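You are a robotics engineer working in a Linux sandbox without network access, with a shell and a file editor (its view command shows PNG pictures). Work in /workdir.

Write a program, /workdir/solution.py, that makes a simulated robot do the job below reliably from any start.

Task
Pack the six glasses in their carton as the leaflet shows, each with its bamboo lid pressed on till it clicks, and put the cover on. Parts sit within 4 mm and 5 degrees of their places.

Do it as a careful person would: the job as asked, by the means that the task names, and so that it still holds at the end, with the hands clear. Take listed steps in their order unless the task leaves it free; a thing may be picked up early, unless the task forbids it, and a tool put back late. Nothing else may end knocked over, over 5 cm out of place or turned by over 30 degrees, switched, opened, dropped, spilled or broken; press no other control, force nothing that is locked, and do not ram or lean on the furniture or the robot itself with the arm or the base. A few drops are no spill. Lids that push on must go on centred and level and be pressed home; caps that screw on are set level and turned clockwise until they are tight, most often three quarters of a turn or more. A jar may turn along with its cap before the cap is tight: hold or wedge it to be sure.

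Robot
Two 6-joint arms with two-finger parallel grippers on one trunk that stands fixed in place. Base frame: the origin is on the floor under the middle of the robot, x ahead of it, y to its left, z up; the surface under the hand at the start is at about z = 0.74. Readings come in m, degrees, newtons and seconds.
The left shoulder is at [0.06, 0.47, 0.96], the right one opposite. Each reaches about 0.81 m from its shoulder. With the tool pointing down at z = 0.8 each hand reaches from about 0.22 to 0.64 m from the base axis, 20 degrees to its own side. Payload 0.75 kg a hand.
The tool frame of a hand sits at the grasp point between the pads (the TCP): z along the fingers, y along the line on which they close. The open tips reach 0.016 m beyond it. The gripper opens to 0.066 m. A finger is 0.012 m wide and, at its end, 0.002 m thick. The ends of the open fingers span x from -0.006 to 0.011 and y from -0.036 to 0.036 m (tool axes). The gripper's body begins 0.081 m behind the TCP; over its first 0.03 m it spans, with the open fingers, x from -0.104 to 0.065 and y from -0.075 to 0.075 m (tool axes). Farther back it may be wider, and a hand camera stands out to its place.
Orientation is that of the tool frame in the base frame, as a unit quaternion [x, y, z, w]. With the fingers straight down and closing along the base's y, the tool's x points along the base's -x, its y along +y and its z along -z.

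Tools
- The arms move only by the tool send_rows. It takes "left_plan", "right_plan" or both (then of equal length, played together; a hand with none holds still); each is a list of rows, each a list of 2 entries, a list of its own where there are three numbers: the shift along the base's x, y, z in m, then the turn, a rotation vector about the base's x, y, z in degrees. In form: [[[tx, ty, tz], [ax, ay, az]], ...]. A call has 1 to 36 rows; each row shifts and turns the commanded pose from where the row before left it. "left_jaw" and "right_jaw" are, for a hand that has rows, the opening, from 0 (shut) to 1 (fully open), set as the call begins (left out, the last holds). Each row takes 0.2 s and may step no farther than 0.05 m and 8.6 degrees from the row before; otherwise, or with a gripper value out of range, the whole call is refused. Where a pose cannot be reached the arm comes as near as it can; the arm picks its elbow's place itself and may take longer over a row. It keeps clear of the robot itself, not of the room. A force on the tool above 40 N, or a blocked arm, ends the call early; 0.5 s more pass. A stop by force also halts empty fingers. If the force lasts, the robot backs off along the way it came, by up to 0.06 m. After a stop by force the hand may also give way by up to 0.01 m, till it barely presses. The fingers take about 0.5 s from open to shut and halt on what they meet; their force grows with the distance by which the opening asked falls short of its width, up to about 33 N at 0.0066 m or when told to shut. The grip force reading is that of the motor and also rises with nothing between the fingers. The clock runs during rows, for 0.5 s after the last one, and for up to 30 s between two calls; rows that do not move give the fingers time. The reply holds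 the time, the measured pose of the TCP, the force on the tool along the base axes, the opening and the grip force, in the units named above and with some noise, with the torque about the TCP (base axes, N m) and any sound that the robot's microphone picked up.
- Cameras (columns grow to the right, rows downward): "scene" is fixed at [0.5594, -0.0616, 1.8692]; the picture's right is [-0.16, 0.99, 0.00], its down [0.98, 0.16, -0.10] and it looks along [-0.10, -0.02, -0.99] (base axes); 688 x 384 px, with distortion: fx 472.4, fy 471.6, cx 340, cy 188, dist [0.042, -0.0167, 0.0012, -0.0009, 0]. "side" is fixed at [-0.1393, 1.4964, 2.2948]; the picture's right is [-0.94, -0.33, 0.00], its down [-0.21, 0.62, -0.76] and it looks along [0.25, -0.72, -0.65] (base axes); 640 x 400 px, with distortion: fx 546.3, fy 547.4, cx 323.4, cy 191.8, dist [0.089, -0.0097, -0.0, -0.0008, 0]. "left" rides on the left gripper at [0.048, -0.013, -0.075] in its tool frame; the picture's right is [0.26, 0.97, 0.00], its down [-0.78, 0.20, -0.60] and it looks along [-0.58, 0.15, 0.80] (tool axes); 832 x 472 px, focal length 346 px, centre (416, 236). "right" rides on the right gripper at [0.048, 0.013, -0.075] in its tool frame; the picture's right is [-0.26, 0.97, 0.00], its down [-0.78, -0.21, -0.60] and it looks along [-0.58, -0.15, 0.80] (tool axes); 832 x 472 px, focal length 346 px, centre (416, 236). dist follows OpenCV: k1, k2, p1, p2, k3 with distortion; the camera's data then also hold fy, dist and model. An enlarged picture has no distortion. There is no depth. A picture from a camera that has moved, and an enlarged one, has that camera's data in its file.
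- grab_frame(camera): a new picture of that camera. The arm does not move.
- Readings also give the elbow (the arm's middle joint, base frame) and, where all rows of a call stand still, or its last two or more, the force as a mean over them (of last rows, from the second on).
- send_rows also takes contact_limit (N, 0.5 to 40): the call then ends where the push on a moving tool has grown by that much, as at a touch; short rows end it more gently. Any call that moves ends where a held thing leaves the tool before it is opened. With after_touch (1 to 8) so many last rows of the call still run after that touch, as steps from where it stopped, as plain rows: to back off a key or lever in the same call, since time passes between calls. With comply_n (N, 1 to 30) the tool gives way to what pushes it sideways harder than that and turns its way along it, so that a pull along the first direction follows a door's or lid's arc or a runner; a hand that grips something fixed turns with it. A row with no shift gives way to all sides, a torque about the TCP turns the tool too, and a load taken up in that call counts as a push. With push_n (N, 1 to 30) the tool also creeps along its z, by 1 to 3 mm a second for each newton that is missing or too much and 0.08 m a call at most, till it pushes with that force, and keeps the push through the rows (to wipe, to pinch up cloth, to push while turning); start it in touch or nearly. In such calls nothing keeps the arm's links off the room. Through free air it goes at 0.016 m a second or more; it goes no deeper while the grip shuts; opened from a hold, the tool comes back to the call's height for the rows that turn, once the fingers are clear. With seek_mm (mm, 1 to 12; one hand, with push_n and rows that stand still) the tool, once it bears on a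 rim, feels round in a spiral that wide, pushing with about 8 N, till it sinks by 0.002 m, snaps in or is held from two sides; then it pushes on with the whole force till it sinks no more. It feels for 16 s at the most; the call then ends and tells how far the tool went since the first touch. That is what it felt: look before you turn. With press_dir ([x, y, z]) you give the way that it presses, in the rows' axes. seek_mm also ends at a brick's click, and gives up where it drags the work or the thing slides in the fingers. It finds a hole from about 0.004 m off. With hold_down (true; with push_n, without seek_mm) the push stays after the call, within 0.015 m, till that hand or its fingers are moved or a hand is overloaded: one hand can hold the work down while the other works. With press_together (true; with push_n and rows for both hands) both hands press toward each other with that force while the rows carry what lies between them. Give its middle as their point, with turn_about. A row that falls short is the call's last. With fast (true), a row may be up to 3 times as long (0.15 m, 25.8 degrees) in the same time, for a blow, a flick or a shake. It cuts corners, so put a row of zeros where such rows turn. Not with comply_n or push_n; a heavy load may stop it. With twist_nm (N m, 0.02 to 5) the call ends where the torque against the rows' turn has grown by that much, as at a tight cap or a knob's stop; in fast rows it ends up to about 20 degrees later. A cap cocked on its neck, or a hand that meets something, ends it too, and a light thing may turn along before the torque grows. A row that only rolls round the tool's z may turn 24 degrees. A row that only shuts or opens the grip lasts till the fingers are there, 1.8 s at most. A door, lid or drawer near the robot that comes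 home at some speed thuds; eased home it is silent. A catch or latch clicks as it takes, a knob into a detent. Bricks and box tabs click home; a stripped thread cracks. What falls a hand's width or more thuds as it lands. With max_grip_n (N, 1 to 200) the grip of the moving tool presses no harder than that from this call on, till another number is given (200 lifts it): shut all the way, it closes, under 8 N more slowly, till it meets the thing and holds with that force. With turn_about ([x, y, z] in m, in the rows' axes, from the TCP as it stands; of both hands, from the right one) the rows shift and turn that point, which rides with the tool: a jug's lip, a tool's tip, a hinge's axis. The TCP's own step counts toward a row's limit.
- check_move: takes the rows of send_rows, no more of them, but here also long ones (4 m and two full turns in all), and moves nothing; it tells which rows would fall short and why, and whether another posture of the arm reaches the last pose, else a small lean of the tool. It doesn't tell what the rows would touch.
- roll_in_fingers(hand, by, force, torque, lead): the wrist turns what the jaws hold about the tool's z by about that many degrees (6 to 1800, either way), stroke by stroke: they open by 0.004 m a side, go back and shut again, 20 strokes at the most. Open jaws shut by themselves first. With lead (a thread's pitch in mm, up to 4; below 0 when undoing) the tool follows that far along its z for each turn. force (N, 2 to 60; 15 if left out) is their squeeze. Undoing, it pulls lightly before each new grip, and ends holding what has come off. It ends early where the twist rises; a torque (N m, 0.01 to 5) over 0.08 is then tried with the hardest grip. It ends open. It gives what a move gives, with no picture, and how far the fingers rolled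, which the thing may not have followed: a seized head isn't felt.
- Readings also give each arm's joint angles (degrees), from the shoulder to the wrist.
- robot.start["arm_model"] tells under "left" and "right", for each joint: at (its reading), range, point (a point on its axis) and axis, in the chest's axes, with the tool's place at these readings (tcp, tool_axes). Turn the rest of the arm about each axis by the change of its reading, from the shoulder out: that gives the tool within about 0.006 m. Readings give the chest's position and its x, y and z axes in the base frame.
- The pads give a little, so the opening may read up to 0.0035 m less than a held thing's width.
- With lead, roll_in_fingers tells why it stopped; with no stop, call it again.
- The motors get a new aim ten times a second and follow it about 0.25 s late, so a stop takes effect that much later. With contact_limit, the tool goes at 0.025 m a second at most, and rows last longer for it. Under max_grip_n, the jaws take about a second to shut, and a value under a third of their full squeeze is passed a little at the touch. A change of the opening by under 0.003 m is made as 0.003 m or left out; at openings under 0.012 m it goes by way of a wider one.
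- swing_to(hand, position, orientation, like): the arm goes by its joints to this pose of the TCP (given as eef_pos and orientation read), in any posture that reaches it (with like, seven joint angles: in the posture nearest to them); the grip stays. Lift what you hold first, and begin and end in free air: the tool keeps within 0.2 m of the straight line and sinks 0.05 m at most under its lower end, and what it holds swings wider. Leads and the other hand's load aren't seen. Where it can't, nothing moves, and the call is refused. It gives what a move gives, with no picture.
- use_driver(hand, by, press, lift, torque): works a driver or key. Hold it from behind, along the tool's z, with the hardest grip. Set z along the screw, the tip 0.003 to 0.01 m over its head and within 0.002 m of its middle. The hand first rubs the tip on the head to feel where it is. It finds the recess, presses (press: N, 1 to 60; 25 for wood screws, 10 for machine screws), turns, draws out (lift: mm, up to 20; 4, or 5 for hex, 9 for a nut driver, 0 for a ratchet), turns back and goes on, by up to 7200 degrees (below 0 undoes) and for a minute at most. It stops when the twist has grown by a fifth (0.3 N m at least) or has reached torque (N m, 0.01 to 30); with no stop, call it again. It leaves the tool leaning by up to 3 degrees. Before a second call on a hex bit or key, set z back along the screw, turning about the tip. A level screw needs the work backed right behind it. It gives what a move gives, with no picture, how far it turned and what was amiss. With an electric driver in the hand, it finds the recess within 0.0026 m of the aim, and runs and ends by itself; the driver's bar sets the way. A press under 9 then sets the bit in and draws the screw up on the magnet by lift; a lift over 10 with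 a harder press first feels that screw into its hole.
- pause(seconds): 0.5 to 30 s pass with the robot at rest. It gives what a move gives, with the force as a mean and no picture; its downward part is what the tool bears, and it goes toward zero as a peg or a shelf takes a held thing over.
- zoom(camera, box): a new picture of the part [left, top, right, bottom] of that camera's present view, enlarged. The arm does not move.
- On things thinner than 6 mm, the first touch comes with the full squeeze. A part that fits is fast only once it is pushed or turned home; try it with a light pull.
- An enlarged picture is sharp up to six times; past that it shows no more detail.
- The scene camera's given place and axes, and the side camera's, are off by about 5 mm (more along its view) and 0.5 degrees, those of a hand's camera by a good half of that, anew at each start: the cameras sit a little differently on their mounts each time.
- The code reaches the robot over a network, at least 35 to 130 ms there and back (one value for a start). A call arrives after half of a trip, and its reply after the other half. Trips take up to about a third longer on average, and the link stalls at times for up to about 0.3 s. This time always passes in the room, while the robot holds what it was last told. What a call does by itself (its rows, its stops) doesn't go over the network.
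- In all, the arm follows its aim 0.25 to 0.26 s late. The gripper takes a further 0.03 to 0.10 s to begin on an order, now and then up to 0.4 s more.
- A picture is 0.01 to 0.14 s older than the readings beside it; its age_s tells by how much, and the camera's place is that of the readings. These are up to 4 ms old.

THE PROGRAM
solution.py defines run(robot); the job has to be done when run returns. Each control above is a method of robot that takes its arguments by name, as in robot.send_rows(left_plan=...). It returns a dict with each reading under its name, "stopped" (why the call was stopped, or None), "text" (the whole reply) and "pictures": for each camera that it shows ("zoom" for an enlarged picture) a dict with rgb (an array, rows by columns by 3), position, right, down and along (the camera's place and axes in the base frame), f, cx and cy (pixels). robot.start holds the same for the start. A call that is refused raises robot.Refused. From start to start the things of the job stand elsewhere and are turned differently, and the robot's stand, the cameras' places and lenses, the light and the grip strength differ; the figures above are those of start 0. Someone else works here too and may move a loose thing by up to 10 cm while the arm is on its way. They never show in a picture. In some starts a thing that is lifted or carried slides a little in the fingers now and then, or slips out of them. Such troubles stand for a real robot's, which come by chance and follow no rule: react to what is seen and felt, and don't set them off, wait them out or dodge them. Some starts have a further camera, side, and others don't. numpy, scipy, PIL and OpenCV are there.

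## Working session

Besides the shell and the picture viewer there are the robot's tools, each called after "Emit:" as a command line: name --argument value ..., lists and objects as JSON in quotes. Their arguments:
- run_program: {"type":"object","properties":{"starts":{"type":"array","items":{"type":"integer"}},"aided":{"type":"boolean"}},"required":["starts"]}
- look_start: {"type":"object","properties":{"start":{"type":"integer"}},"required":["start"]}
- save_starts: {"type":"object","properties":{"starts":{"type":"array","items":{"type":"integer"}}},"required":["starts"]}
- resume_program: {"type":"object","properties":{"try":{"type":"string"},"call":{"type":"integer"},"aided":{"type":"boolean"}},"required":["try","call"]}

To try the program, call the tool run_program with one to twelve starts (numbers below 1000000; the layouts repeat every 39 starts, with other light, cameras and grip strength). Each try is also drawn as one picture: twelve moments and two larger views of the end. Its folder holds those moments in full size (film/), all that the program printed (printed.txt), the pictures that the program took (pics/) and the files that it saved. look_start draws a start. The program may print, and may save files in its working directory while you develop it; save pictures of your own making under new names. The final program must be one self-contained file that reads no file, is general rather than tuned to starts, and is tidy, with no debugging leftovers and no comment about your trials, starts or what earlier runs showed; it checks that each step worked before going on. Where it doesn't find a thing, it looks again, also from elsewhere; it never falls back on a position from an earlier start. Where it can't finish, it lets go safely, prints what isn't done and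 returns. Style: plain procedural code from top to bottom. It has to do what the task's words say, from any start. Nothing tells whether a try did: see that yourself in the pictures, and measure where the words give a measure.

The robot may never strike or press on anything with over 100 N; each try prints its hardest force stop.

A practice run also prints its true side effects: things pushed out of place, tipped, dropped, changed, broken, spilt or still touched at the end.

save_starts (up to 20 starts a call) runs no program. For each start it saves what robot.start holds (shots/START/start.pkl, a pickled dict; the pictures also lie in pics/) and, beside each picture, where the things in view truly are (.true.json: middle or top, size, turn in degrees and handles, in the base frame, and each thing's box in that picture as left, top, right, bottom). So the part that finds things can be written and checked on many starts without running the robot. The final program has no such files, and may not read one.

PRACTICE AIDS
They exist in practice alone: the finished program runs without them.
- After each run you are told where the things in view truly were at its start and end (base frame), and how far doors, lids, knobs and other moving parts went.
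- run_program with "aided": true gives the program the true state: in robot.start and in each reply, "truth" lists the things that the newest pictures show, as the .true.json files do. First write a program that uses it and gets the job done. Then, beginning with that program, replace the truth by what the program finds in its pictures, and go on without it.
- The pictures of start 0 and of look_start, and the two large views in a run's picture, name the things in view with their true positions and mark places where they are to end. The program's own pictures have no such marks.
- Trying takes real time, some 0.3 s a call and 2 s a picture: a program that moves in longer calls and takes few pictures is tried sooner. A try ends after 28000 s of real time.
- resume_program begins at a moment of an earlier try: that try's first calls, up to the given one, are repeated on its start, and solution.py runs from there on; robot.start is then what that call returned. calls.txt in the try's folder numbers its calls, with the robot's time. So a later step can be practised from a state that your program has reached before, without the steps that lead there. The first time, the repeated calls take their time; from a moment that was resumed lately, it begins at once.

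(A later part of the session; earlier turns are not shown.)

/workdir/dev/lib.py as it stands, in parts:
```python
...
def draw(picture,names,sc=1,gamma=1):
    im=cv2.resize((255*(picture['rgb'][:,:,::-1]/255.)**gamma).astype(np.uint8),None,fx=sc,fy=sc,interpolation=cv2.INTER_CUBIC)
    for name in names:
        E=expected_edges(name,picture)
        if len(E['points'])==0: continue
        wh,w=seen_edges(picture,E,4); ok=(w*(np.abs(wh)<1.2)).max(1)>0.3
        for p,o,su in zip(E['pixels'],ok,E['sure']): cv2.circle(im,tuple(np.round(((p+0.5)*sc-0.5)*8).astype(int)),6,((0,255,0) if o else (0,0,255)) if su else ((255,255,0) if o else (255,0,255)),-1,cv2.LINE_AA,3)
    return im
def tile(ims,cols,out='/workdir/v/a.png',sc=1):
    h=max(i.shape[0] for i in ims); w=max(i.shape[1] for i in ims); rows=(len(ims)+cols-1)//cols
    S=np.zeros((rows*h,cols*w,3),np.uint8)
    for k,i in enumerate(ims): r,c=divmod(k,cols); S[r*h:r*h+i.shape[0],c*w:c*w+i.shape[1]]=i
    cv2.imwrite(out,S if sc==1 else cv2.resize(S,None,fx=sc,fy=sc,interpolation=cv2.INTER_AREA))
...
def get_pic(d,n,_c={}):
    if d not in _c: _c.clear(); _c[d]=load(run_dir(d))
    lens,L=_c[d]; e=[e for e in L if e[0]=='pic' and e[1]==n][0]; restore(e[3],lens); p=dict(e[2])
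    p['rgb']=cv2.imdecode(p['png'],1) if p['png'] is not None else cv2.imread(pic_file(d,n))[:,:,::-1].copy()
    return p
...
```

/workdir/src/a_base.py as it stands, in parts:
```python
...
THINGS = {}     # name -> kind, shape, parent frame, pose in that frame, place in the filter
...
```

```bash
cd /workdir && for s in 0 5 6 14; do echo "--- $s"; head -24 runs/019_start$s/trace.txt | cut -c1-150; done
```

```text
--- 0
   0     0 ===== calibrate
  13    13 tray 0.66+0.77 0.50+0.76
  13    13 leaflet 0.80+0.56 0.80+0.56 0.80+0.29
  13    13 carton 0.63+0.98 0.44+0.64 0.47+0.61
  13    13 cover 0.86+1.00 0.59+0.61 0.63+0.53
  13    13 long divider 0.80+0.96 0.72+0.00 0.70+0.00
  13    13 short divider 0.87+0.94 0.84+0.95 0.83+0.00 0.80+0.00
  13    13 straw box 0.72+0.63 0.64+0.63 0.69+0.46
  13    13 brush tube 0.86+0.80 0.61+0.23 0.60+0.18
  13    13 glass 0.91+1.00 0.90+0.99 0.89+0.99 0.88+1.00 0.88+1.00 0.87+0.99 0.39+0.54
  13    13 lid 0.85+0.98 0.83+0.99 0.84+0.98 0.86+0.96 0.84+0.97 0.84+0.94 0.44+0.00 0.41+0.00
  25    13 straw box 0.55+0.58 0.55+0.53 0.55+0.46
  27    33 straw box 0.46+0.43 0.39+0.30 0.43+0.17
  30    41 straw box 0.49+0.36 0.46+0.31 0.44+0.13
  33    52 straw box 0.41+0.42 0.41+0.37 0.41+0.37
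  36    64 straw box 0.44+0.32 0.40+0.35 0.40+0.33
  39    75 straw box 0.38+0.04 0.41+0.00 0.39+0.00
  42    86 straw box 0.44+0.00 0.44+0.00 0.44+0.00
  45    94 straw box 0.62+0.08 0.42+0.26 0.42+0.27
  48   101 straw box 0.49+0.26 0.42+0.33 0.50+0.25
  49   105 MISHAP cannot find: straw box
  58   105 straw box 0.64+0.61 0.70+0.51 0.67+0.48
  70   105 straw box 0.55+0.58 0.54+0.49 0.60+0.15
  72   113 straw box 0.45+0.43 0.43+0.13 0.42+0.13
--- 5
   0     0 ===== calibrate
  13    10 tray 0.54+0.74 0.51+0.77
  13    10 leaflet 0.80+0.77 0.80+0.77 0.80+0.72
  13    10 carton 0.60+0.90 0.39+0.60 0.38+0.55
  13    10 cover 0.86+1.00 0.61+0.58 0.60+0.53
  13    10 long divider 0.86+0.99 0.62+0.46 0.63+0.00
  13    10 short divider 0.86+0.98 0.86+0.92 0.77+0.23 0.84+0.00
  13    10 straw box 0.62+0.60 0.66+0.31 0.63+0.25
  13    10 brush tube 0.88+0.79 0.66+0.12 0.59+0.17
  13    10 glass 0.88+0.99 0.86+1.00 0.87+0.99 0.86+1.00 0.85+1.00 0.85+0.99 0.44+0.54 0.43+0.44
  13    10 lid 0.85+0.91 0.83+0.86 0.83+0.85 0.85+0.81 0.83+0.79 0.84+0.77 0.47+0.00 0.46+0.00
  22    10 straw box 0.60+0.39 0.54+0.40 0.67+0.23
  24    30 straw box 0.55+0.25 0.49+0.20 0.47+0.20
  27    39 straw box 0.58+0.30 0.59+0.30 0.55+0.28
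  30    49 straw box 0.42+0.82 0.58+0.41 0.60+0.38
  33    62 straw box 0.42+0.23 0.61+0.00 0.55+0.00
  36    73 straw box 0.46+0.07 0.41+0.00 0.40+0.00
  39    84 straw box 0.59+0.41 0.62+0.35 0.48+0.00
  42    92 straw box 0.44+0.27 0.42+0.24 0.40+0.25
  45    98 straw box 0.52+0.49 0.53+0.35 0.45+0.42
  46   102 MISHAP cannot find: straw box
  55   102 straw box 0.68+0.55 0.65+0.32 0.57+0.30
  64   102 straw box 0.59+0.41 0.53+0.39 0.67+0.22
  66   111 straw box 0.54+0.44 0.56+0.22 0.45+0.20
--- 6
   0     0 ===== calibrate
  13    10 tray 0.53+0.76 0.39+0.62
  13    10 leaflet 0.80+0.73 0.80+0.73 0.80+0.57
  13    10 carton 0.65+0.97 0.51+0.57 0.43+0.55
  13    10 cover 0.79+0.99 0.53+0.49 0.48+0.49
  13    10 long divider 0.80+0.95 0.78+0.00 0.74+0.00
  13    10 short divider 0.79+0.94 0.80+0.92 0.84+0.00 0.83+0.00
  13    10 straw box 0.64+0.92 0.60+0.63 0.62+0.00
  13    10 brush tube 0.88+0.80 0.59+0.18 0.56+0.05
  13    10 glass 0.90+1.00 0.90+1.00 0.89+1.00 0.89+1.00 0.86+0.99 0.87+0.98 0.47+0.62 0.38+0.56
  13    10 lid 0.86+0.99 0.86+0.99 0.86+0.98 0.86+0.98 0.84+0.99 0.85+0.98 0.43+0.00 0.42+0.00
  22    10 tray 0.35+0.51 0.52+0.00
  24    29 tray
  27    38 tray
  30    48 tray
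  33    60 tray
  36    71 tray
  39    82 tray
  42    90 tray
  45    96 tray
  46   100 MISHAP cannot find: tray 2
  55   100 tray 0.39+0.71 0.59+0.00
  64   100 tray 0.35+0.52 0.52+0.00
  66   107 tray
--- 14
   0     0 ===== calibrate
  16    13 tray 0.57+0.81
  16    13 leaflet 0.80+0.78 0.80+0.78 0.80+0.38
  16    13 carton 0.60+0.98 0.45+0.55 0.39+0.46
  16    13 cover 0.85+0.97 0.52+0.48 0.52+0.41
  16    13 long divider 0.87+0.92 0.78+0.00 0.77+0.00
  16    13 short divider 0.84+0.91 0.79+0.95 0.87+0.42 0.85+0.00
  16    13 straw box 0.59+0.94 0.60+0.47 0.56+0.48
  16    13 brush tube 0.88+0.81 0.59+0.18 0.58+0.06
  16    13 glass 0.93+1.00 0.92+1.00 0.92+1.00 0.91+1.00 0.91+1.00 0.91+0.99 0.42+1.00 0.40+1.00
  16    13 lid 0.88+1.00 0.87+1.00 0.87+0.99 0.87+0.99 0.87+0.98 0.86+0.97 0.45+0.00 0.42+0.00
  25    13 tray
  27    33 tray 0.40+0.00
  30    41 tray
  33    52 tray
  36    64 tray
  39    75 tray
  42    85 tray
  45    93 tray
  48   100 tray
  49   103 MISHAP cannot find: tray 2
  61   103 tray 0.37+0.53 0.59+0.00
  70   103 tray
  72   110 tray 0.39+0.00
```

```bash
cd /workdir && for s in 2 9 11 13 27 31 22 25; do echo "--- $s"; grep -E "MISHAP|STOPPED|MISSING|stall|UNFIN|SOUND|press" runs/019_start$s/trace.txt | sed 's/; the commanded pose.*one//' | cut -c1-130; done
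```

```text
--- 2
  49   104 MISHAP cannot find: tray 2
 530   719   stall 2 34.6 to 20.6 reached 32.5 7.9
 737   958 SOUND send_rows snap
 745   971   press 13 [-0.1  0.9  0.5] [0.3, 1.0, 15.3]
 792  1027 SOUND send_rows snap
 792  1030   press 13 [ 0.1 -0.1  1.7] [1.1, -1.2, 15.9]
 834  1078 SOUND send_rows snap
 834  1081   press 13 [-0.   0.5  1.2] [0.2, 0.2, 17.0]
 879  1134 SOUND send_rows snap
 879  1138   press 13 [1.8 0.  0.6] [-1.2, -2.0, 12.5]
 921  1188   press 13 [ 0.6 -0.4  1.5] [-0.3, 1.6, 15.0]
 922  1188 SOUND send_rows snap
 922  1191   press 21 [ 0.3 -0.4  1.4] [-1.5, 3.9, 22.1]
 962  1239 SOUND send_rows snap
 962  1242   press 13 [-0.6  1.   1.8] [-0.9, 0.9, 11.6]
--- 9
  49   106 MISHAP cannot find: straw box
 109   215 check can:95 lor:95 sh1:94 sh2:92 stx:39 bre:79 gl1:100 gl2:100 gl3:100 gl4:100 gl5:100 gl6:96 li1:98 li2:98 li3:98 li4
 154   276 check can:96 lor:93 sh1:94 sh2:93 stx:4 bre:82 gl1:100 gl2:100 gl3:100 gl4:100 gl5:100 gl6:96 li1:99 li2:98 li3:98 li4:
 544   795   stall 2 35.9 to 21.9 reached 34.4 6.7
 558   813   stall 2 36.2 to 22.2 reached 35.1 6.8
 832  1149 SOUND send_rows snap
 832  1152   press 13 [1.2 0.9 1.1] [2.7, -2.2, 15.5]
 878  1212 SOUND send_rows snap
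 878  1215   press 13 [0.4 1.5 1.1] [-0.2, 1.8, 12.2]
 920  1267 SOUND send_rows snap
 920  1270   press 13 [-0.1  0.2  1.9] [0.7, 0.3, 15.3]
 950  1309   stall 1 7.3 to 3.0 reached 6.9 -1.7
 955  1312 SOUND send_rows snap
 963  1326   press 13 [-0.3  0.7  0.3] [0.7, -1.5, 17.6]
1004  1380   press 13 [0.8 1.5 1.5] [-2.5, 4.0, 12.2]
1005  1380 SOUND send_rows snap
1005  1383   press 21 [1.5 1.5 2.5] [-0.1, -1.9, 26.4]
1048  1446 SOUND send_rows snap
1048  1449   press 13 [ 0.1 -0.4  1.9] [1.7, -2.8, 14.8]
--- 11
 234   302 check can:93 stx:58 bre:81 gl1:100 gl2:100 gl3:100 gl4:100 gl5:98 gl6:100 li1:99 li2:100 li3:99 li4:98 li5:100 li6:100 
 501   646   stall 1 77.3 to 73.0 reached 77.4 -2.2
 688   866 SOUND send_rows snap
 688   869   press 13 [0.6 1.6 1.5] [3.3, -3.9, 14.4]
 736   928   press 13 [-0.   1.1  0.7] [1.2, -1.3, 14.7]
 737   928 SOUND send_rows snap
 737   931   press 21 [0.1 1.2 2. ] [1.6, -3.4, 24.6]
 778   980   press 13 [-0.1  0.3  1.1] [-2.3, 2.4, 13.4]
 779   980 SOUND send_rows snap
 779   982   press 21 [-0.7 -0.2  2.1] [1.3, -0.4, 24.8]
 811  1018 SOUND send_rows snap
 819  1031   press 13 [0.6 0.7 0.2] [-0.8, 0.7, 15.0]
 863  1085 SOUND send_rows snap
 863  1088   press 13 [ 0.2 -0.6  2. ] [1.8, -1.9, 11.2]
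 901  1134   press 13 [-0.1  0.1  1.1] [0.5, 0.8, 14.8]
 902  1134 SOUND send_rows snap
 902  1136   press 21 [-0.2 -0.2  2.1] [-0.1, 0.2, 24.0]
--- 13
  48   103 MISHAP cannot find: tray 2
  92   166 MISHAP the glass 6 is not where it was
 695   908   stall 2 37.2 to 23.2 reached 34.0 5.3
 762   982 SOUND send_rows snap
 763   987   press 13 [-1.6  0.6 -2.2] [-2.4, 3.3, 13.9]
 805  1036 SOUND send_rows snap
 805  1039   press 13 [0.8 0.9 0.7] [2.6, -2.4, 15.0]
 852  1095   press 13 [-1.5  0.1  0.7] [-0.3, -0.1, 15.0]
 853  1095 SOUND send_rows snap
 853  1097   press 21 [-1.8 -0.2  1.4] [-1.1, 2.1, 23.4]
 895  1151   press 13 [-0.6 -0.   1. ] [-3.3, 4.1, 14.0]
 896  1151 SOUND send_rows snap
 896  1154   press 21 [-0.9 -0.2  1.9] [1.0, -1.0, 26.2]
 940  1209 SOUND send_rows snap
 940  1212   press 13 [ 1.1 -0.4  1.9] [-0.4, 0.6, 16.0]
 985  1274   press 13 [-0.9  0.4  0. ] [-1.2, -2.6, 14.3]
 986  1274 SOUND send_rows snap
 986  1277   press 21 [-0.2  0.4  0.3] [-0.1, 1.0, 22.3]
--- 27
 418   558   stall 2 75.6 to 66.6 reached 74.7 6.3
 633   807 SOUND send_rows snap
 633   810   press 13 [0.7 0.3 1. ] [-1.1, 1.3, 12.9]
 674   865   press 13 [0.3 0.6 0.4] [-1.2, 1.5, 14.2]
 675   865 SOUND send_rows snap
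 675   867   press 21 [0.1 0.8 1.6] [0.3, -0.2, 24.4]
 720   927 SOUND send_rows snap
 720   930   press 13 [ 0.  -0.3  1.4] [0.0, 0.8, 15.0]
 760   978 SOUND send_rows snap
 760   980   press 13 [1.2 0.6 0.9] [1.4, -1.5, 15.1]
 797  1022 SOUND send_rows snap
 797  1025   press 13 [ 1.5 -0.6  1.3] [-0.6, 0.5, 13.7]
 836  1082   press 13 [0.8 0.2 1.1] [-0.2, -0.9, 15.1]
 837  1082 SOUND send_rows snap
 837  1085   press 21 [1.2 0.6 2.3] [1.3, -2.3, 22.4]
--- 31
  46   104 MISHAP cannot find: tray 2
  84   167 MISHAP the glass 5 is not where it was
 464   671   stall 2 36.2 to 22.2 reached 32.8 4.4
 476   686   stall 2 39.4 to 25.4 reached 33.8 3.1
 675   938   stall 2 36.6 to 22.6 reached 32.9 6.3
 737  1013 SOUND send_rows snap
 737  1016   press 13 [-0.2 -0.6  1.7] [-1.3, 2.3, 15.6]
 776  1063   press 13 [-0.4  1.4  0.5] [0.6, 0.9, 13.3]
 777  1063 SOUND send_rows snap
 777  1066   press 21 [-0.6  1.   1.2] [0.3, 0.3, 21.7]
 819  1124 SOUND send_rows snap
 819  1126   press 13 [-0.2  0.9  1.6] [0.6, -1.4, 13.6]
 856  1168 SOUND send_rows snap
 856  1171   press 13 [0.6 0.5 1.6] [-2.1, 1.9, 14.4]
 895  1218   press 13 [-0.  -0.1  1. ] [-2.1, 1.2, 15.0]
 896  1218 SOUND send_rows snap
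 896  1221   press 21 [ 0.  -0.3  2.1] [-0.2, 1.6, 23.2]
 940  1280   press 13 [-0.8  0.3  0.3] [2.1, -1.1, 13.7]
 941  1280 SOUND send_rows snap
 941  1282   press 21 [-0.6  0.1  1.1] [0.0, -0.4, 24.8]
 986  1341 MISHAP in carry the carton is not where it was 0.0153
1017  1394   stall 1 22.7 to 13.7 reached 22.9 -0.2
--- 22
  52   103 MISHAP cannot find: tray 2, lid 6
 119   197 MISHAP the glass 6 is not where it was
 719   970 MISHAP the right hand has no free way
 726   972 MISHAP the right hand has no free way
 733   974 MISHAP the right hand has no free way
 740   976 MISHAP the right hand has no free way
 747   978 MISHAP the right hand has no free way
 757   988 MISHAP the lid 5 is not where it was
 757   988 UNFINISHED the lid 5 is not where it was
--- 25
  46   104 MISHAP cannot find: tray 2, lid 5, lid 6
  88   180 MISHAP cannot find: lid 6
 398   580 MISHAP the right hand has no free way
 405   582 MISHAP the right hand has no free way
 415   596 MISHAP the glass 6 is not where it was
 433   620 MISHAP the glass 3 is not where it was
 457   646 MISHAP the glass 5 is not where it was
 475   672 MISHAP the glass 5 is not where it was
 475   672 UNFINISHED the glass 5 is not where it was
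```

```bash
cd /workdir/dev && cat > e3.py <<'E'
from lib import *
ims=[]
for a in sys.argv[2:]:
    d,n=a.split(':'); p=get_pic(d,int(n)); im=draw(p,[k for k in sys.argv[1].split(',') if k and THINGS[k]['known']],gamma=0.7)
    k=float(os.environ.get('W',760))/max(im.shape[:2]); im=cv2.resize(im,None,fx=k,fy=k,interpolation=cv2.INTER_AREA)
    cv2.putText(im,a,(5,22),0,0.7,(0,255,255),2); ims.append(im)
tile(ims,int(os.environ.get('COLS',2)))
E
python3 e3.py "" 019_start0:13 019_start5:13 019_start6:13 019_start14:16; head -12 ../runs/019_start22/trace.txt | cut -c1-150; head -12 ../runs/019_start25/trace.txt | cut -c1-150
```

```text
   0     0 ===== calibrate
  16    13 tray 0.57+0.57 0.44+0.54
  16    13 leaflet 0.80+0.77 0.80+0.77 0.80+0.60
  16    13 carton 0.64+0.89 0.41+0.54 0.43+0.41
  16    13 cover 0.87+0.97 0.55+0.64 0.49+0.17
  16    13 long divider 0.86+0.95 0.71+0.00 0.66+0.00
  16    13 short divider 0.88+0.96 0.86+0.94 0.83+0.00 0.83+0.00
  16    13 straw box 0.80+0.75 0.66+0.88 0.67+0.38
  16    13 brush tube 0.89+0.82 0.61+0.29 0.59+0.12
  16    13 glass 0.81+0.97 0.67+0.92 0.65+0.93 0.62+0.92 0.56+0.90 0.40+1.00 0.40+1.00 0.39+1.00
  16    13 lid 0.80+0.92 0.78+0.93 0.79+0.87 0.77+0.88 0.81+0.81 0.76+0.00 0.37+0.25 0.45+0.16
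  28    13 tray 0.53+0.67
   0     0 ===== calibrate
  16    13 tray 0.57+0.64 0.41+0.63
  16    13 leaflet 0.80+0.37 0.80+0.24 0.80+0.22
  16    13 carton 0.65+0.91 0.40+0.52 0.44+0.43
  16    13 cover 0.87+0.98 0.53+0.65 0.55+0.34
  16    13 long divider 0.85+0.97 0.64+0.00 0.63+0.00
  16    13 short divider 0.86+0.96 0.85+0.96 0.79+0.00 0.78+0.00
  16    13 straw box 0.76+0.96 0.72+0.82 0.73+0.67
  16    13 brush tube 0.89+0.83 0.59+0.23 0.62+0.13
  16    13 glass 0.72+0.97 0.54+0.88 0.39+1.00 0.39+1.00 0.38+1.00 0.35+1.00 0.53+0.81 0.48+0.81
  16    13 lid 0.81+0.95 0.81+0.91 0.41+0.52 0.80+0.00 0.80+0.00 0.79+0.00 0.78+0.00 0.47+0.16
  22    13 tray 0.39+0.00
```

View /workdir/v/a.png

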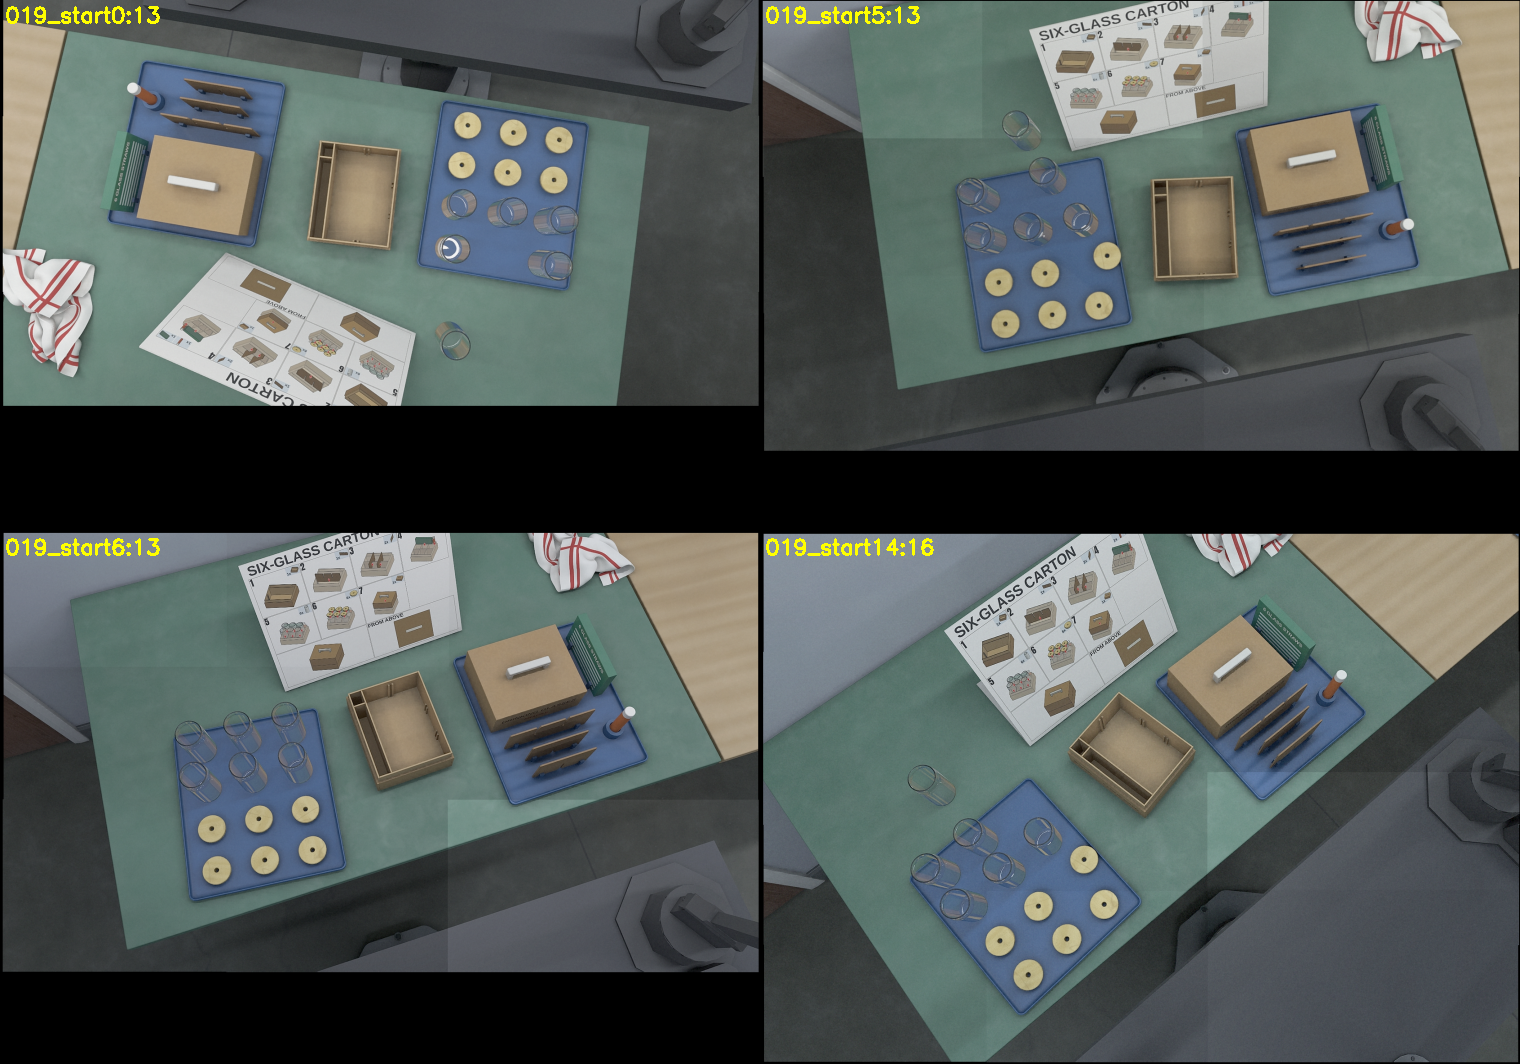

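```bash
cd /workdir; wc -l src/*.py dev/*.py; cat src/a_base.py src/b_shapes.py
```

```text
   133 src/a_base.py
   154 src/b_shapes.py
   141 src/c_filter.py
   239 src/d_vision.py
   153 src/e_search.py
   136 src/f_motion.py
   200 src/g_plan.py
   351 src/h_steps.py
   137 src/i_job.py
    23 dev/a5.py
    12 dev/a6.py
    29 dev/a7.py
    20 dev/a8.py
    14 dev/b1.py
    25 dev/b2.py
    51 dev/b3.py
    18 dev/b4.py
    69 dev/b5.py
    11 dev/c1.py
    17 dev/c2.py
    11 dev/c3.py
    14 dev/c4.py
    31 dev/c5.py
    12 dev/c6.py
    38 dev/devlog.py
    11 dev/e1.py
     9 dev/e2.py
     7 dev/e3.py
    18 dev/e4.py
    30 dev/e5.py
    25 dev/e6.py
    20 dev/e7.py
    42 dev/kin.py
    47 dev/lib.py
    20 dev/m1.py
    48 dev/mot.py
    10 dev/ov.py
    21 dev/ra.py
    14 dev/rp.py
    15 dev/t.py
    23 dev/util.py
   102 dev/vis0.py
  2501 total
"""Packs the dividers, straws, brush and six lidded glasses into the carton and puts the cover on.

Every thing has an edge model. Each picture is fitted to these models, and one Kalman filter keeps the
poses of the things together with the errors of the cameras and of the arms' joint readings.
Lengths are in metres and angles in degrees, but for the models' measures, which are in millimetres.
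"""
from functools import lru_cache

import cv2
import numpy as np
from scipy.linalg import block_diag
from scipy.spatial import ConvexHull
from scipy.spatial.transform import Rotation

TABLE_Z = 0.740
TRAY_Z = 0.745
SIDE = {"left": 1, "right": -1}
OTHER = {"left": "right", "right": "left"}
MM = 0.001

STATE = {}      # the robot, its last readings and commands, the filter
THINGS = {}     # name -> kind, shape, parent frame, pose in that frame, place in the filter


class Unfinished(Exception):
    """The job cannot be carried on."""


class Mishap(Exception):
    """A step has gone wrong, but may be tried again."""


# ---------------------------------------------------------------- poses

def turn(vector):
    """Rotation matrix of a rotation vector in radians."""
    return cv2.Rodrigues(np.asarray(vector, float))[0]


def turn_vector(matrix):
    return Rotation.from_matrix(matrix).as_rotvec()


def about_y(angle):
    return turn([0, np.radians(angle), 0])


def about_z(angle):
    return turn([0, 0, np.radians(angle)])


def pose(rotation=np.eye(3), position=(0, 0, 0)):
    result = np.eye(4)
    result[:3, :3] = rotation
    result[:3, 3] = position
    return result


def inverse(frame):
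    return pose(frame[:3, :3].T, -frame[:3, :3].T @ frame[:3, 3])


def apply(frame, points):
    return np.asarray(points) @ frame[:3, :3].T + frame[:3, 3]


def raised(frame, height):
    return pose(frame[:3, :3], frame[:3, 3] + [0, 0, height])


def heading(vector):
    return np.degrees(np.arctan2(vector[1], vector[0]))


def lean(frame):
    """Angle between a frame's z axis and the vertical."""
    return np.degrees(np.arccos(np.clip(frame[2, 2], -1, 1)))


def apart(a, b):
    """Distance and angle between two poses."""
    return (np.linalg.norm(a[:3, 3] - b[:3, 3]),
            np.degrees(np.linalg.norm(turn_vector(a[:3, :3].T @ b[:3, :3]))))


def tool_pose(position, yaw=0.0, tilt=0.0):
    """Fingers down, then tilted toward the heading yaw; they close across that heading."""
    return pose(about_z(yaw) @ about_y(-tilt) @ np.diag([-1.0, 1.0, -1.0]), position)


# ---------------------------------------------------------------- arm kinematics

UPPER_ARM = np.array([0.06, 0.0, 0.3])
FOREARM = 0.3
HAND = 0.2
PAD = np.array([3, 0, 9.5]) * MM        # the middle of the pads in the tool frame
STIFFNESS = np.array([1.2, 3.6, 4.6, 1.25, 2.3, 0.2])      # of the joints, in N m per degree


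def shoulder(hand):
    return np.array([0.06, 0.47 * SIDE[hand], 0.96])


def chain(hand, joints):
    """Tool pose, and a point and the direction of each of the six axes."""
    sign = -SIDE[hand]
    waist = about_z(sign * joints[0])
    upper = waist @ about_y(joints[1])
    fore = upper @ about_y(joints[2])
    rolled = fore @ about_z(sign * joints[3])
    bent = rolled @ about_y(joints[4])
    start = shoulder(hand)
    elbow = start + upper @ UPPER_ARM
    wrist = elbow + FOREARM * fore[:, 2]
    tool = pose(bent @ about_z(sign * joints[5]), wrist + HAND * bent[:, 2])
    axes = [sign * waist[:, 2], waist[:, 1], upper[:, 1], sign * fore[:, 2], rolled[:, 1], sign * bent[:, 2]]
    return tool, np.array([start, start, elbow, wrist, wrist, wrist]), np.array(axes)


def joints_for(hand, tool):
    """Joint angles with the elbow up; out of reach, the arm is stretched toward the pose."""
    sign = -SIDE[hand]
    wrist = tool[:3, 3] - HAND * tool[:3, 2] - shoulder(hand)
    upper, slant = np.linalg.norm(UPPER_ARM), np.arctan2(UPPER_ARM[0], UPPER_ARM[2])
    bend = np.arccos(np.clip((wrist @ wrist - upper ** 2 - FOREARM ** 2) / (2 * upper * FOREARM), -1, 1))
    lift = (np.arctan2(np.hypot(wrist[0], wrist[1]), wrist[2])
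            - np.arctan2(FOREARM * np.sin(bend), upper + FOREARM * np.cos(bend)))
    rest = (about_z(heading(wrist)) @ about_y(np.degrees(lift + bend))).T @ tool[:3, :3]
    return np.degrees([sign * np.arctan2(wrist[1], wrist[0]), lift - slant, bend + slant,
                       sign * np.arctan2(rest[1, 2], rest[0, 2]), np.arccos(np.clip(rest[2, 2], -1, 1)),
                       sign * np.arctan2(rest[2, 1], -rest[2, 0])])


# ---------------------------------------------------------------- models of the things

CARD = (175, 140, 100)
CARD_IN_SHADE = (85, 68, 48)
GREEN_CARD = (75, 135, 105)
TABLE_GREEN = (85, 125, 105)
BLUE = (52, 85, 150)
WHITE = (215, 215, 220)
ORANGE = (230, 105, 55)
BAMBOO = (195, 180, 110)
BLACK = (30, 30, 33)
FLOOR_GREY = (52, 54, 54)


def solid(corners, colour, sharp=True):
    """A convex body with sample points on its edges. Only sharp bodies are matched with pictures."""
    corners = np.array(corners, float) * MM
    hull = ConvexHull(corners)
    samples = []
    for face, (triangle, neighbours) in enumerate(zip(hull.simplices, hull.neighbors)):
        for k, other in enumerate(neighbours):
            normal_a, normal_b = hull.equations[face, :3], hull.equations[other, :3]
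            if other > face and normal_a @ normal_b < 0.99999:
                a, b = corners[np.delete(triangle, k)]
                length = np.linalg.norm(b - a)
                count = int(np.clip(length / (2.5 * MM), 1, 80))
                points = a + np.outer(np.arange(count) + 0.5, b - a) / count
                samples.append(np.c_[points, np.tile(np.r_[(b - a) / length, normal_a, normal_b], (count, 1))])
    centre = (corners.min(0) + corners.max(0)) / 2
    return dict(planes=np.unique(hull.equations.round(7), axis=0), samples=np.vstack(samples), corners=corners,
                centre=centre, radius=np.linalg.norm(corners - centre, axis=1).max(),
                colour=colour, sharp=sharp)


def block(xs, ys, zs, colour, sharp=True):
    return solid([(x, y, z) for x in xs for y in ys for z in zs], colour, sharp)


def plate(outline, colour):
    return solid([(x, y, z) for x, z in outline for y in (-1.5, 1.5)], colour)


def lathed(profile, colour, sharp=True):
    angles = np.radians(np.arange(0, 360, 7.5 if profile[0][0] > 15 else 10))
    return solid([(r * np.cos(a), r * np.sin(a), z) for r, z in profile for a in angles], colour, sharp)


def walls(inner_x, inner_y, thickness, height, colour):
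    x, y = inner_x + thickness, inner_y + thickness
    return ([block((s * inner_x, s * x), (-y, y), (0, height), colour) for s in (1, -1)]
            + [block((-x, x), (s * inner_y, s * y), (0, height), colour) for s in (1, -1)])


def shape_of(solids):
    sharp = [s["samples"] for s in solids if s["sharp"]]
    corners = np.vstack([s["corners"] for s in solids])
    return dict(solids=solids, edges=np.vstack(sharp) if sharp else np.zeros((0, 12)), corners=corners,
                points=np.vstack([corners] + [s["samples"][::2, :3] for s in solids]),
                radius=np.linalg.norm(corners, axis=1).max())


def carton_solids():
    ribs = [block((s * 93, s * 89), (y, y + 3), (3, 55), CARD, False) for s in (1, -1) for y in (-18.5, -11.5)]
    ribs += [block((x + d, x + d + 3), (-75, -71), (3, 30), CARD, False) for x in (31.5, -31.5) for d in (-5, 2)]
    return (walls(93, 75, 3, 78, CARD) + walls(93, 75, 7.5, 55, CARD) + ribs
            + [block((-95, 95), (48, 51), (0, 78), CARD), block((64, 67), (49, 77), (0, 78), CARD),
               block((-95, 95), (-77, 77), (0, 4), CARD_IN_SHADE, False)])


def long_divider_solids():
    solids = [plate([(x * s, z) for x, z in ((90, 0), (92, 2), (92, 40)) for s in (1, -1)], CARD),
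              plate([(x * s, z) for x, z in ((29.3, 30), (29.3, 76), (25.5, 80)) for s in (1, -1)], CARD)]
    return solids + [plate([(s * x, z) for x, z in ((33.7, 30), (33.7, 76), (37.5, 80), (90, 80), (92, 78), (92, 30))],
                           CARD) for s in (1, -1)]


def short_divider_solids():
    solids = [plate([(x * s, z) for x, z in ((60.5, 40), (60.5, 78), (58.5, 80)) for s in (1, -1)], CARD)]
    return solids + [plate([(s * x, z) for x, z in ((2.2, 50), (2.2, 4), (6, 0), (58.5, 0), (60.5, 2), (60.5, 50))],
                           CARD) for s in (1, -1)]


def cover_solids():
    return ([block((-100.5, 100.5), (-82.5, 82.5), (0, 76), CARD), block((-45, 45), (-8, 8), (94, 102.5), WHITE, False)]
            + [block((s * 35, s * 45), (-8, 8), (74, 96), WHITE, False) for s in (1, -1)])


def glass_shape():
    """Glass has no colour; what shows of it is its outline and the ring of its rim."""
    shape = shape_of([lathed([(26, 0), (28, 2), (28, 99), (26.5, 103), (26.5, 112)], None)])
    a = np.radians(np.arange(0, 360, 3))
    ring = np.c_[GLASS_RIM[0] * np.cos(a), GLASS_RIM[0] * np.sin(a), GLASS_RIM[1] + 0 * a] * MM
    up, out = np.tile([0, 0, 1], (len(a), 1)), np.c_[np.cos(a), np.sin(a), 0 * a]
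    outline = shape["edges"][(shape["edges"][:, 2] > 3 * MM) & (shape["edges"][:, 2] < 98 * MM)]
    shape["edges"] = np.vstack([np.c_[ring, np.cross(up, out), up, out], outline])
    return shape


FINGER = [(-1.6, 0, 15.5), (8, 0, 15.5), (-1.2, 2.4, 15.5), (8, 2.4, 15.5),
          (-21.2, 5.3, -40), (19.5, 5.3, -40), (-17, 25.5, -40), (19.5, 25.5, -40)]


@lru_cache(maxsize=None)
def gripper_shape(opening):
    """The hand in its tool frame; the opening is in millimetres."""
    solids = [block((-18, 20), (-75, 75), (-111, -81), BLACK, False),
              block((-25, 25), (-25, 25), (-215, -105), BLACK, False),
              block((-104, -20), (-28, 28), (-155, -92), BLACK, False),
              block((20, 66), (-32, 32), (-112, -74), BLACK, False)]
    for s in (1, -1):
        solids.append(solid([(x, s * (y + opening / 2), z) for x, y, z in FINGER], BLACK))
        solids.append(solid([(x, s * (y + opening / 2), z) for y in (5, 28) for x, z in
                             ((-23, -38), (22, -38), (33, -56), (33, -82), (-30, -82), (-30, -58))], BLACK, False))
    return shape_of(solids)


def room_shape(table_edge):
    """The table from its near edge on, and the beam that carries the arms."""
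    return shape_of([block((table_edge, 1100), (-900, 900), (700, 740), TABLE_GREEN, False),
                     block((-80, 185), (-600, 600), (760, 835), FLOOR_GREY, False)])


GLASS_RIM = (25.5, 111.0)

# shape; height of the top face; colour weights that set this face off; turn after which it looks the same
KINDS = {
    "tray": dict(shape=shape_of(walls(171, 151, 4, 15, BLUE) + [block((-173, 173), (-153, 153), (0, 5), BLUE, False)]),
                 top=15, tint=(0, -1, 1), period=180, count=2),
    "leaflet": dict(shape=shape_of([solid([(x, y + d, z) for x in (-210, 210) for y, z in ((-74, 0), (74, 257))
                                           for d in (0, 3)], WHITE)]),
                    top=0, tint=(1, 0, 0), period=360, count=1),
    "carton": dict(shape=shape_of(carton_solids()), top=78, tint=(1, 0, 0), period=360, count=1),
    "cover": dict(shape=shape_of(cover_solids()), top=76, tint=(1, 0, 0), period=180, count=1),
    "long divider": dict(shape=shape_of(long_divider_solids()), top=80, tint=(1, 0, 0), period=180, count=1),
    "short divider": dict(shape=shape_of(short_divider_solids()), top=80, tint=(1, 0, 0), period=180, count=2),
    "straw box": dict(shape=shape_of([block((-76, 76), (-10, 10), (0, 100), GREEN_CARD)]),
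                      top=100, tint=(0, 1, 0), period=180, count=1),
    "brush tube": dict(shape=shape_of([lathed([(10.5, 0), (10.5, 100)], ORANGE),
                                       lathed([(10.8, 98), (10.8, 110.8), (9.6, 112)], WHITE)]),
                       top=112, tint=(1, 0, 0), period=0, count=1),
    "glass": dict(shape=glass_shape(), top=GLASS_RIM[1], tint=(1, 1, 1), period=0, count=6),
    "lid": dict(shape=shape_of([lathed([(27.5, 9), (27.5, 16.6), (27.1, 17)], BAMBOO),
                                lathed([(24, 0), (24, 10)], FLOOR_GREY, False),
                                lathed([(4.5, 16), (4.5, 17.05)], BLACK, False)]),
                top=17, tint=(1, 0, -1), period=0, count=6),
}
SCENERY = ("tray", "leaflet")      # these are only roughly modelled, and never moved


def names_of(kind):
    count = KINDS[kind]["count"]
    return [kind] if count == 1 else [f"{kind} {number + 1}" for number in range(count)]
```

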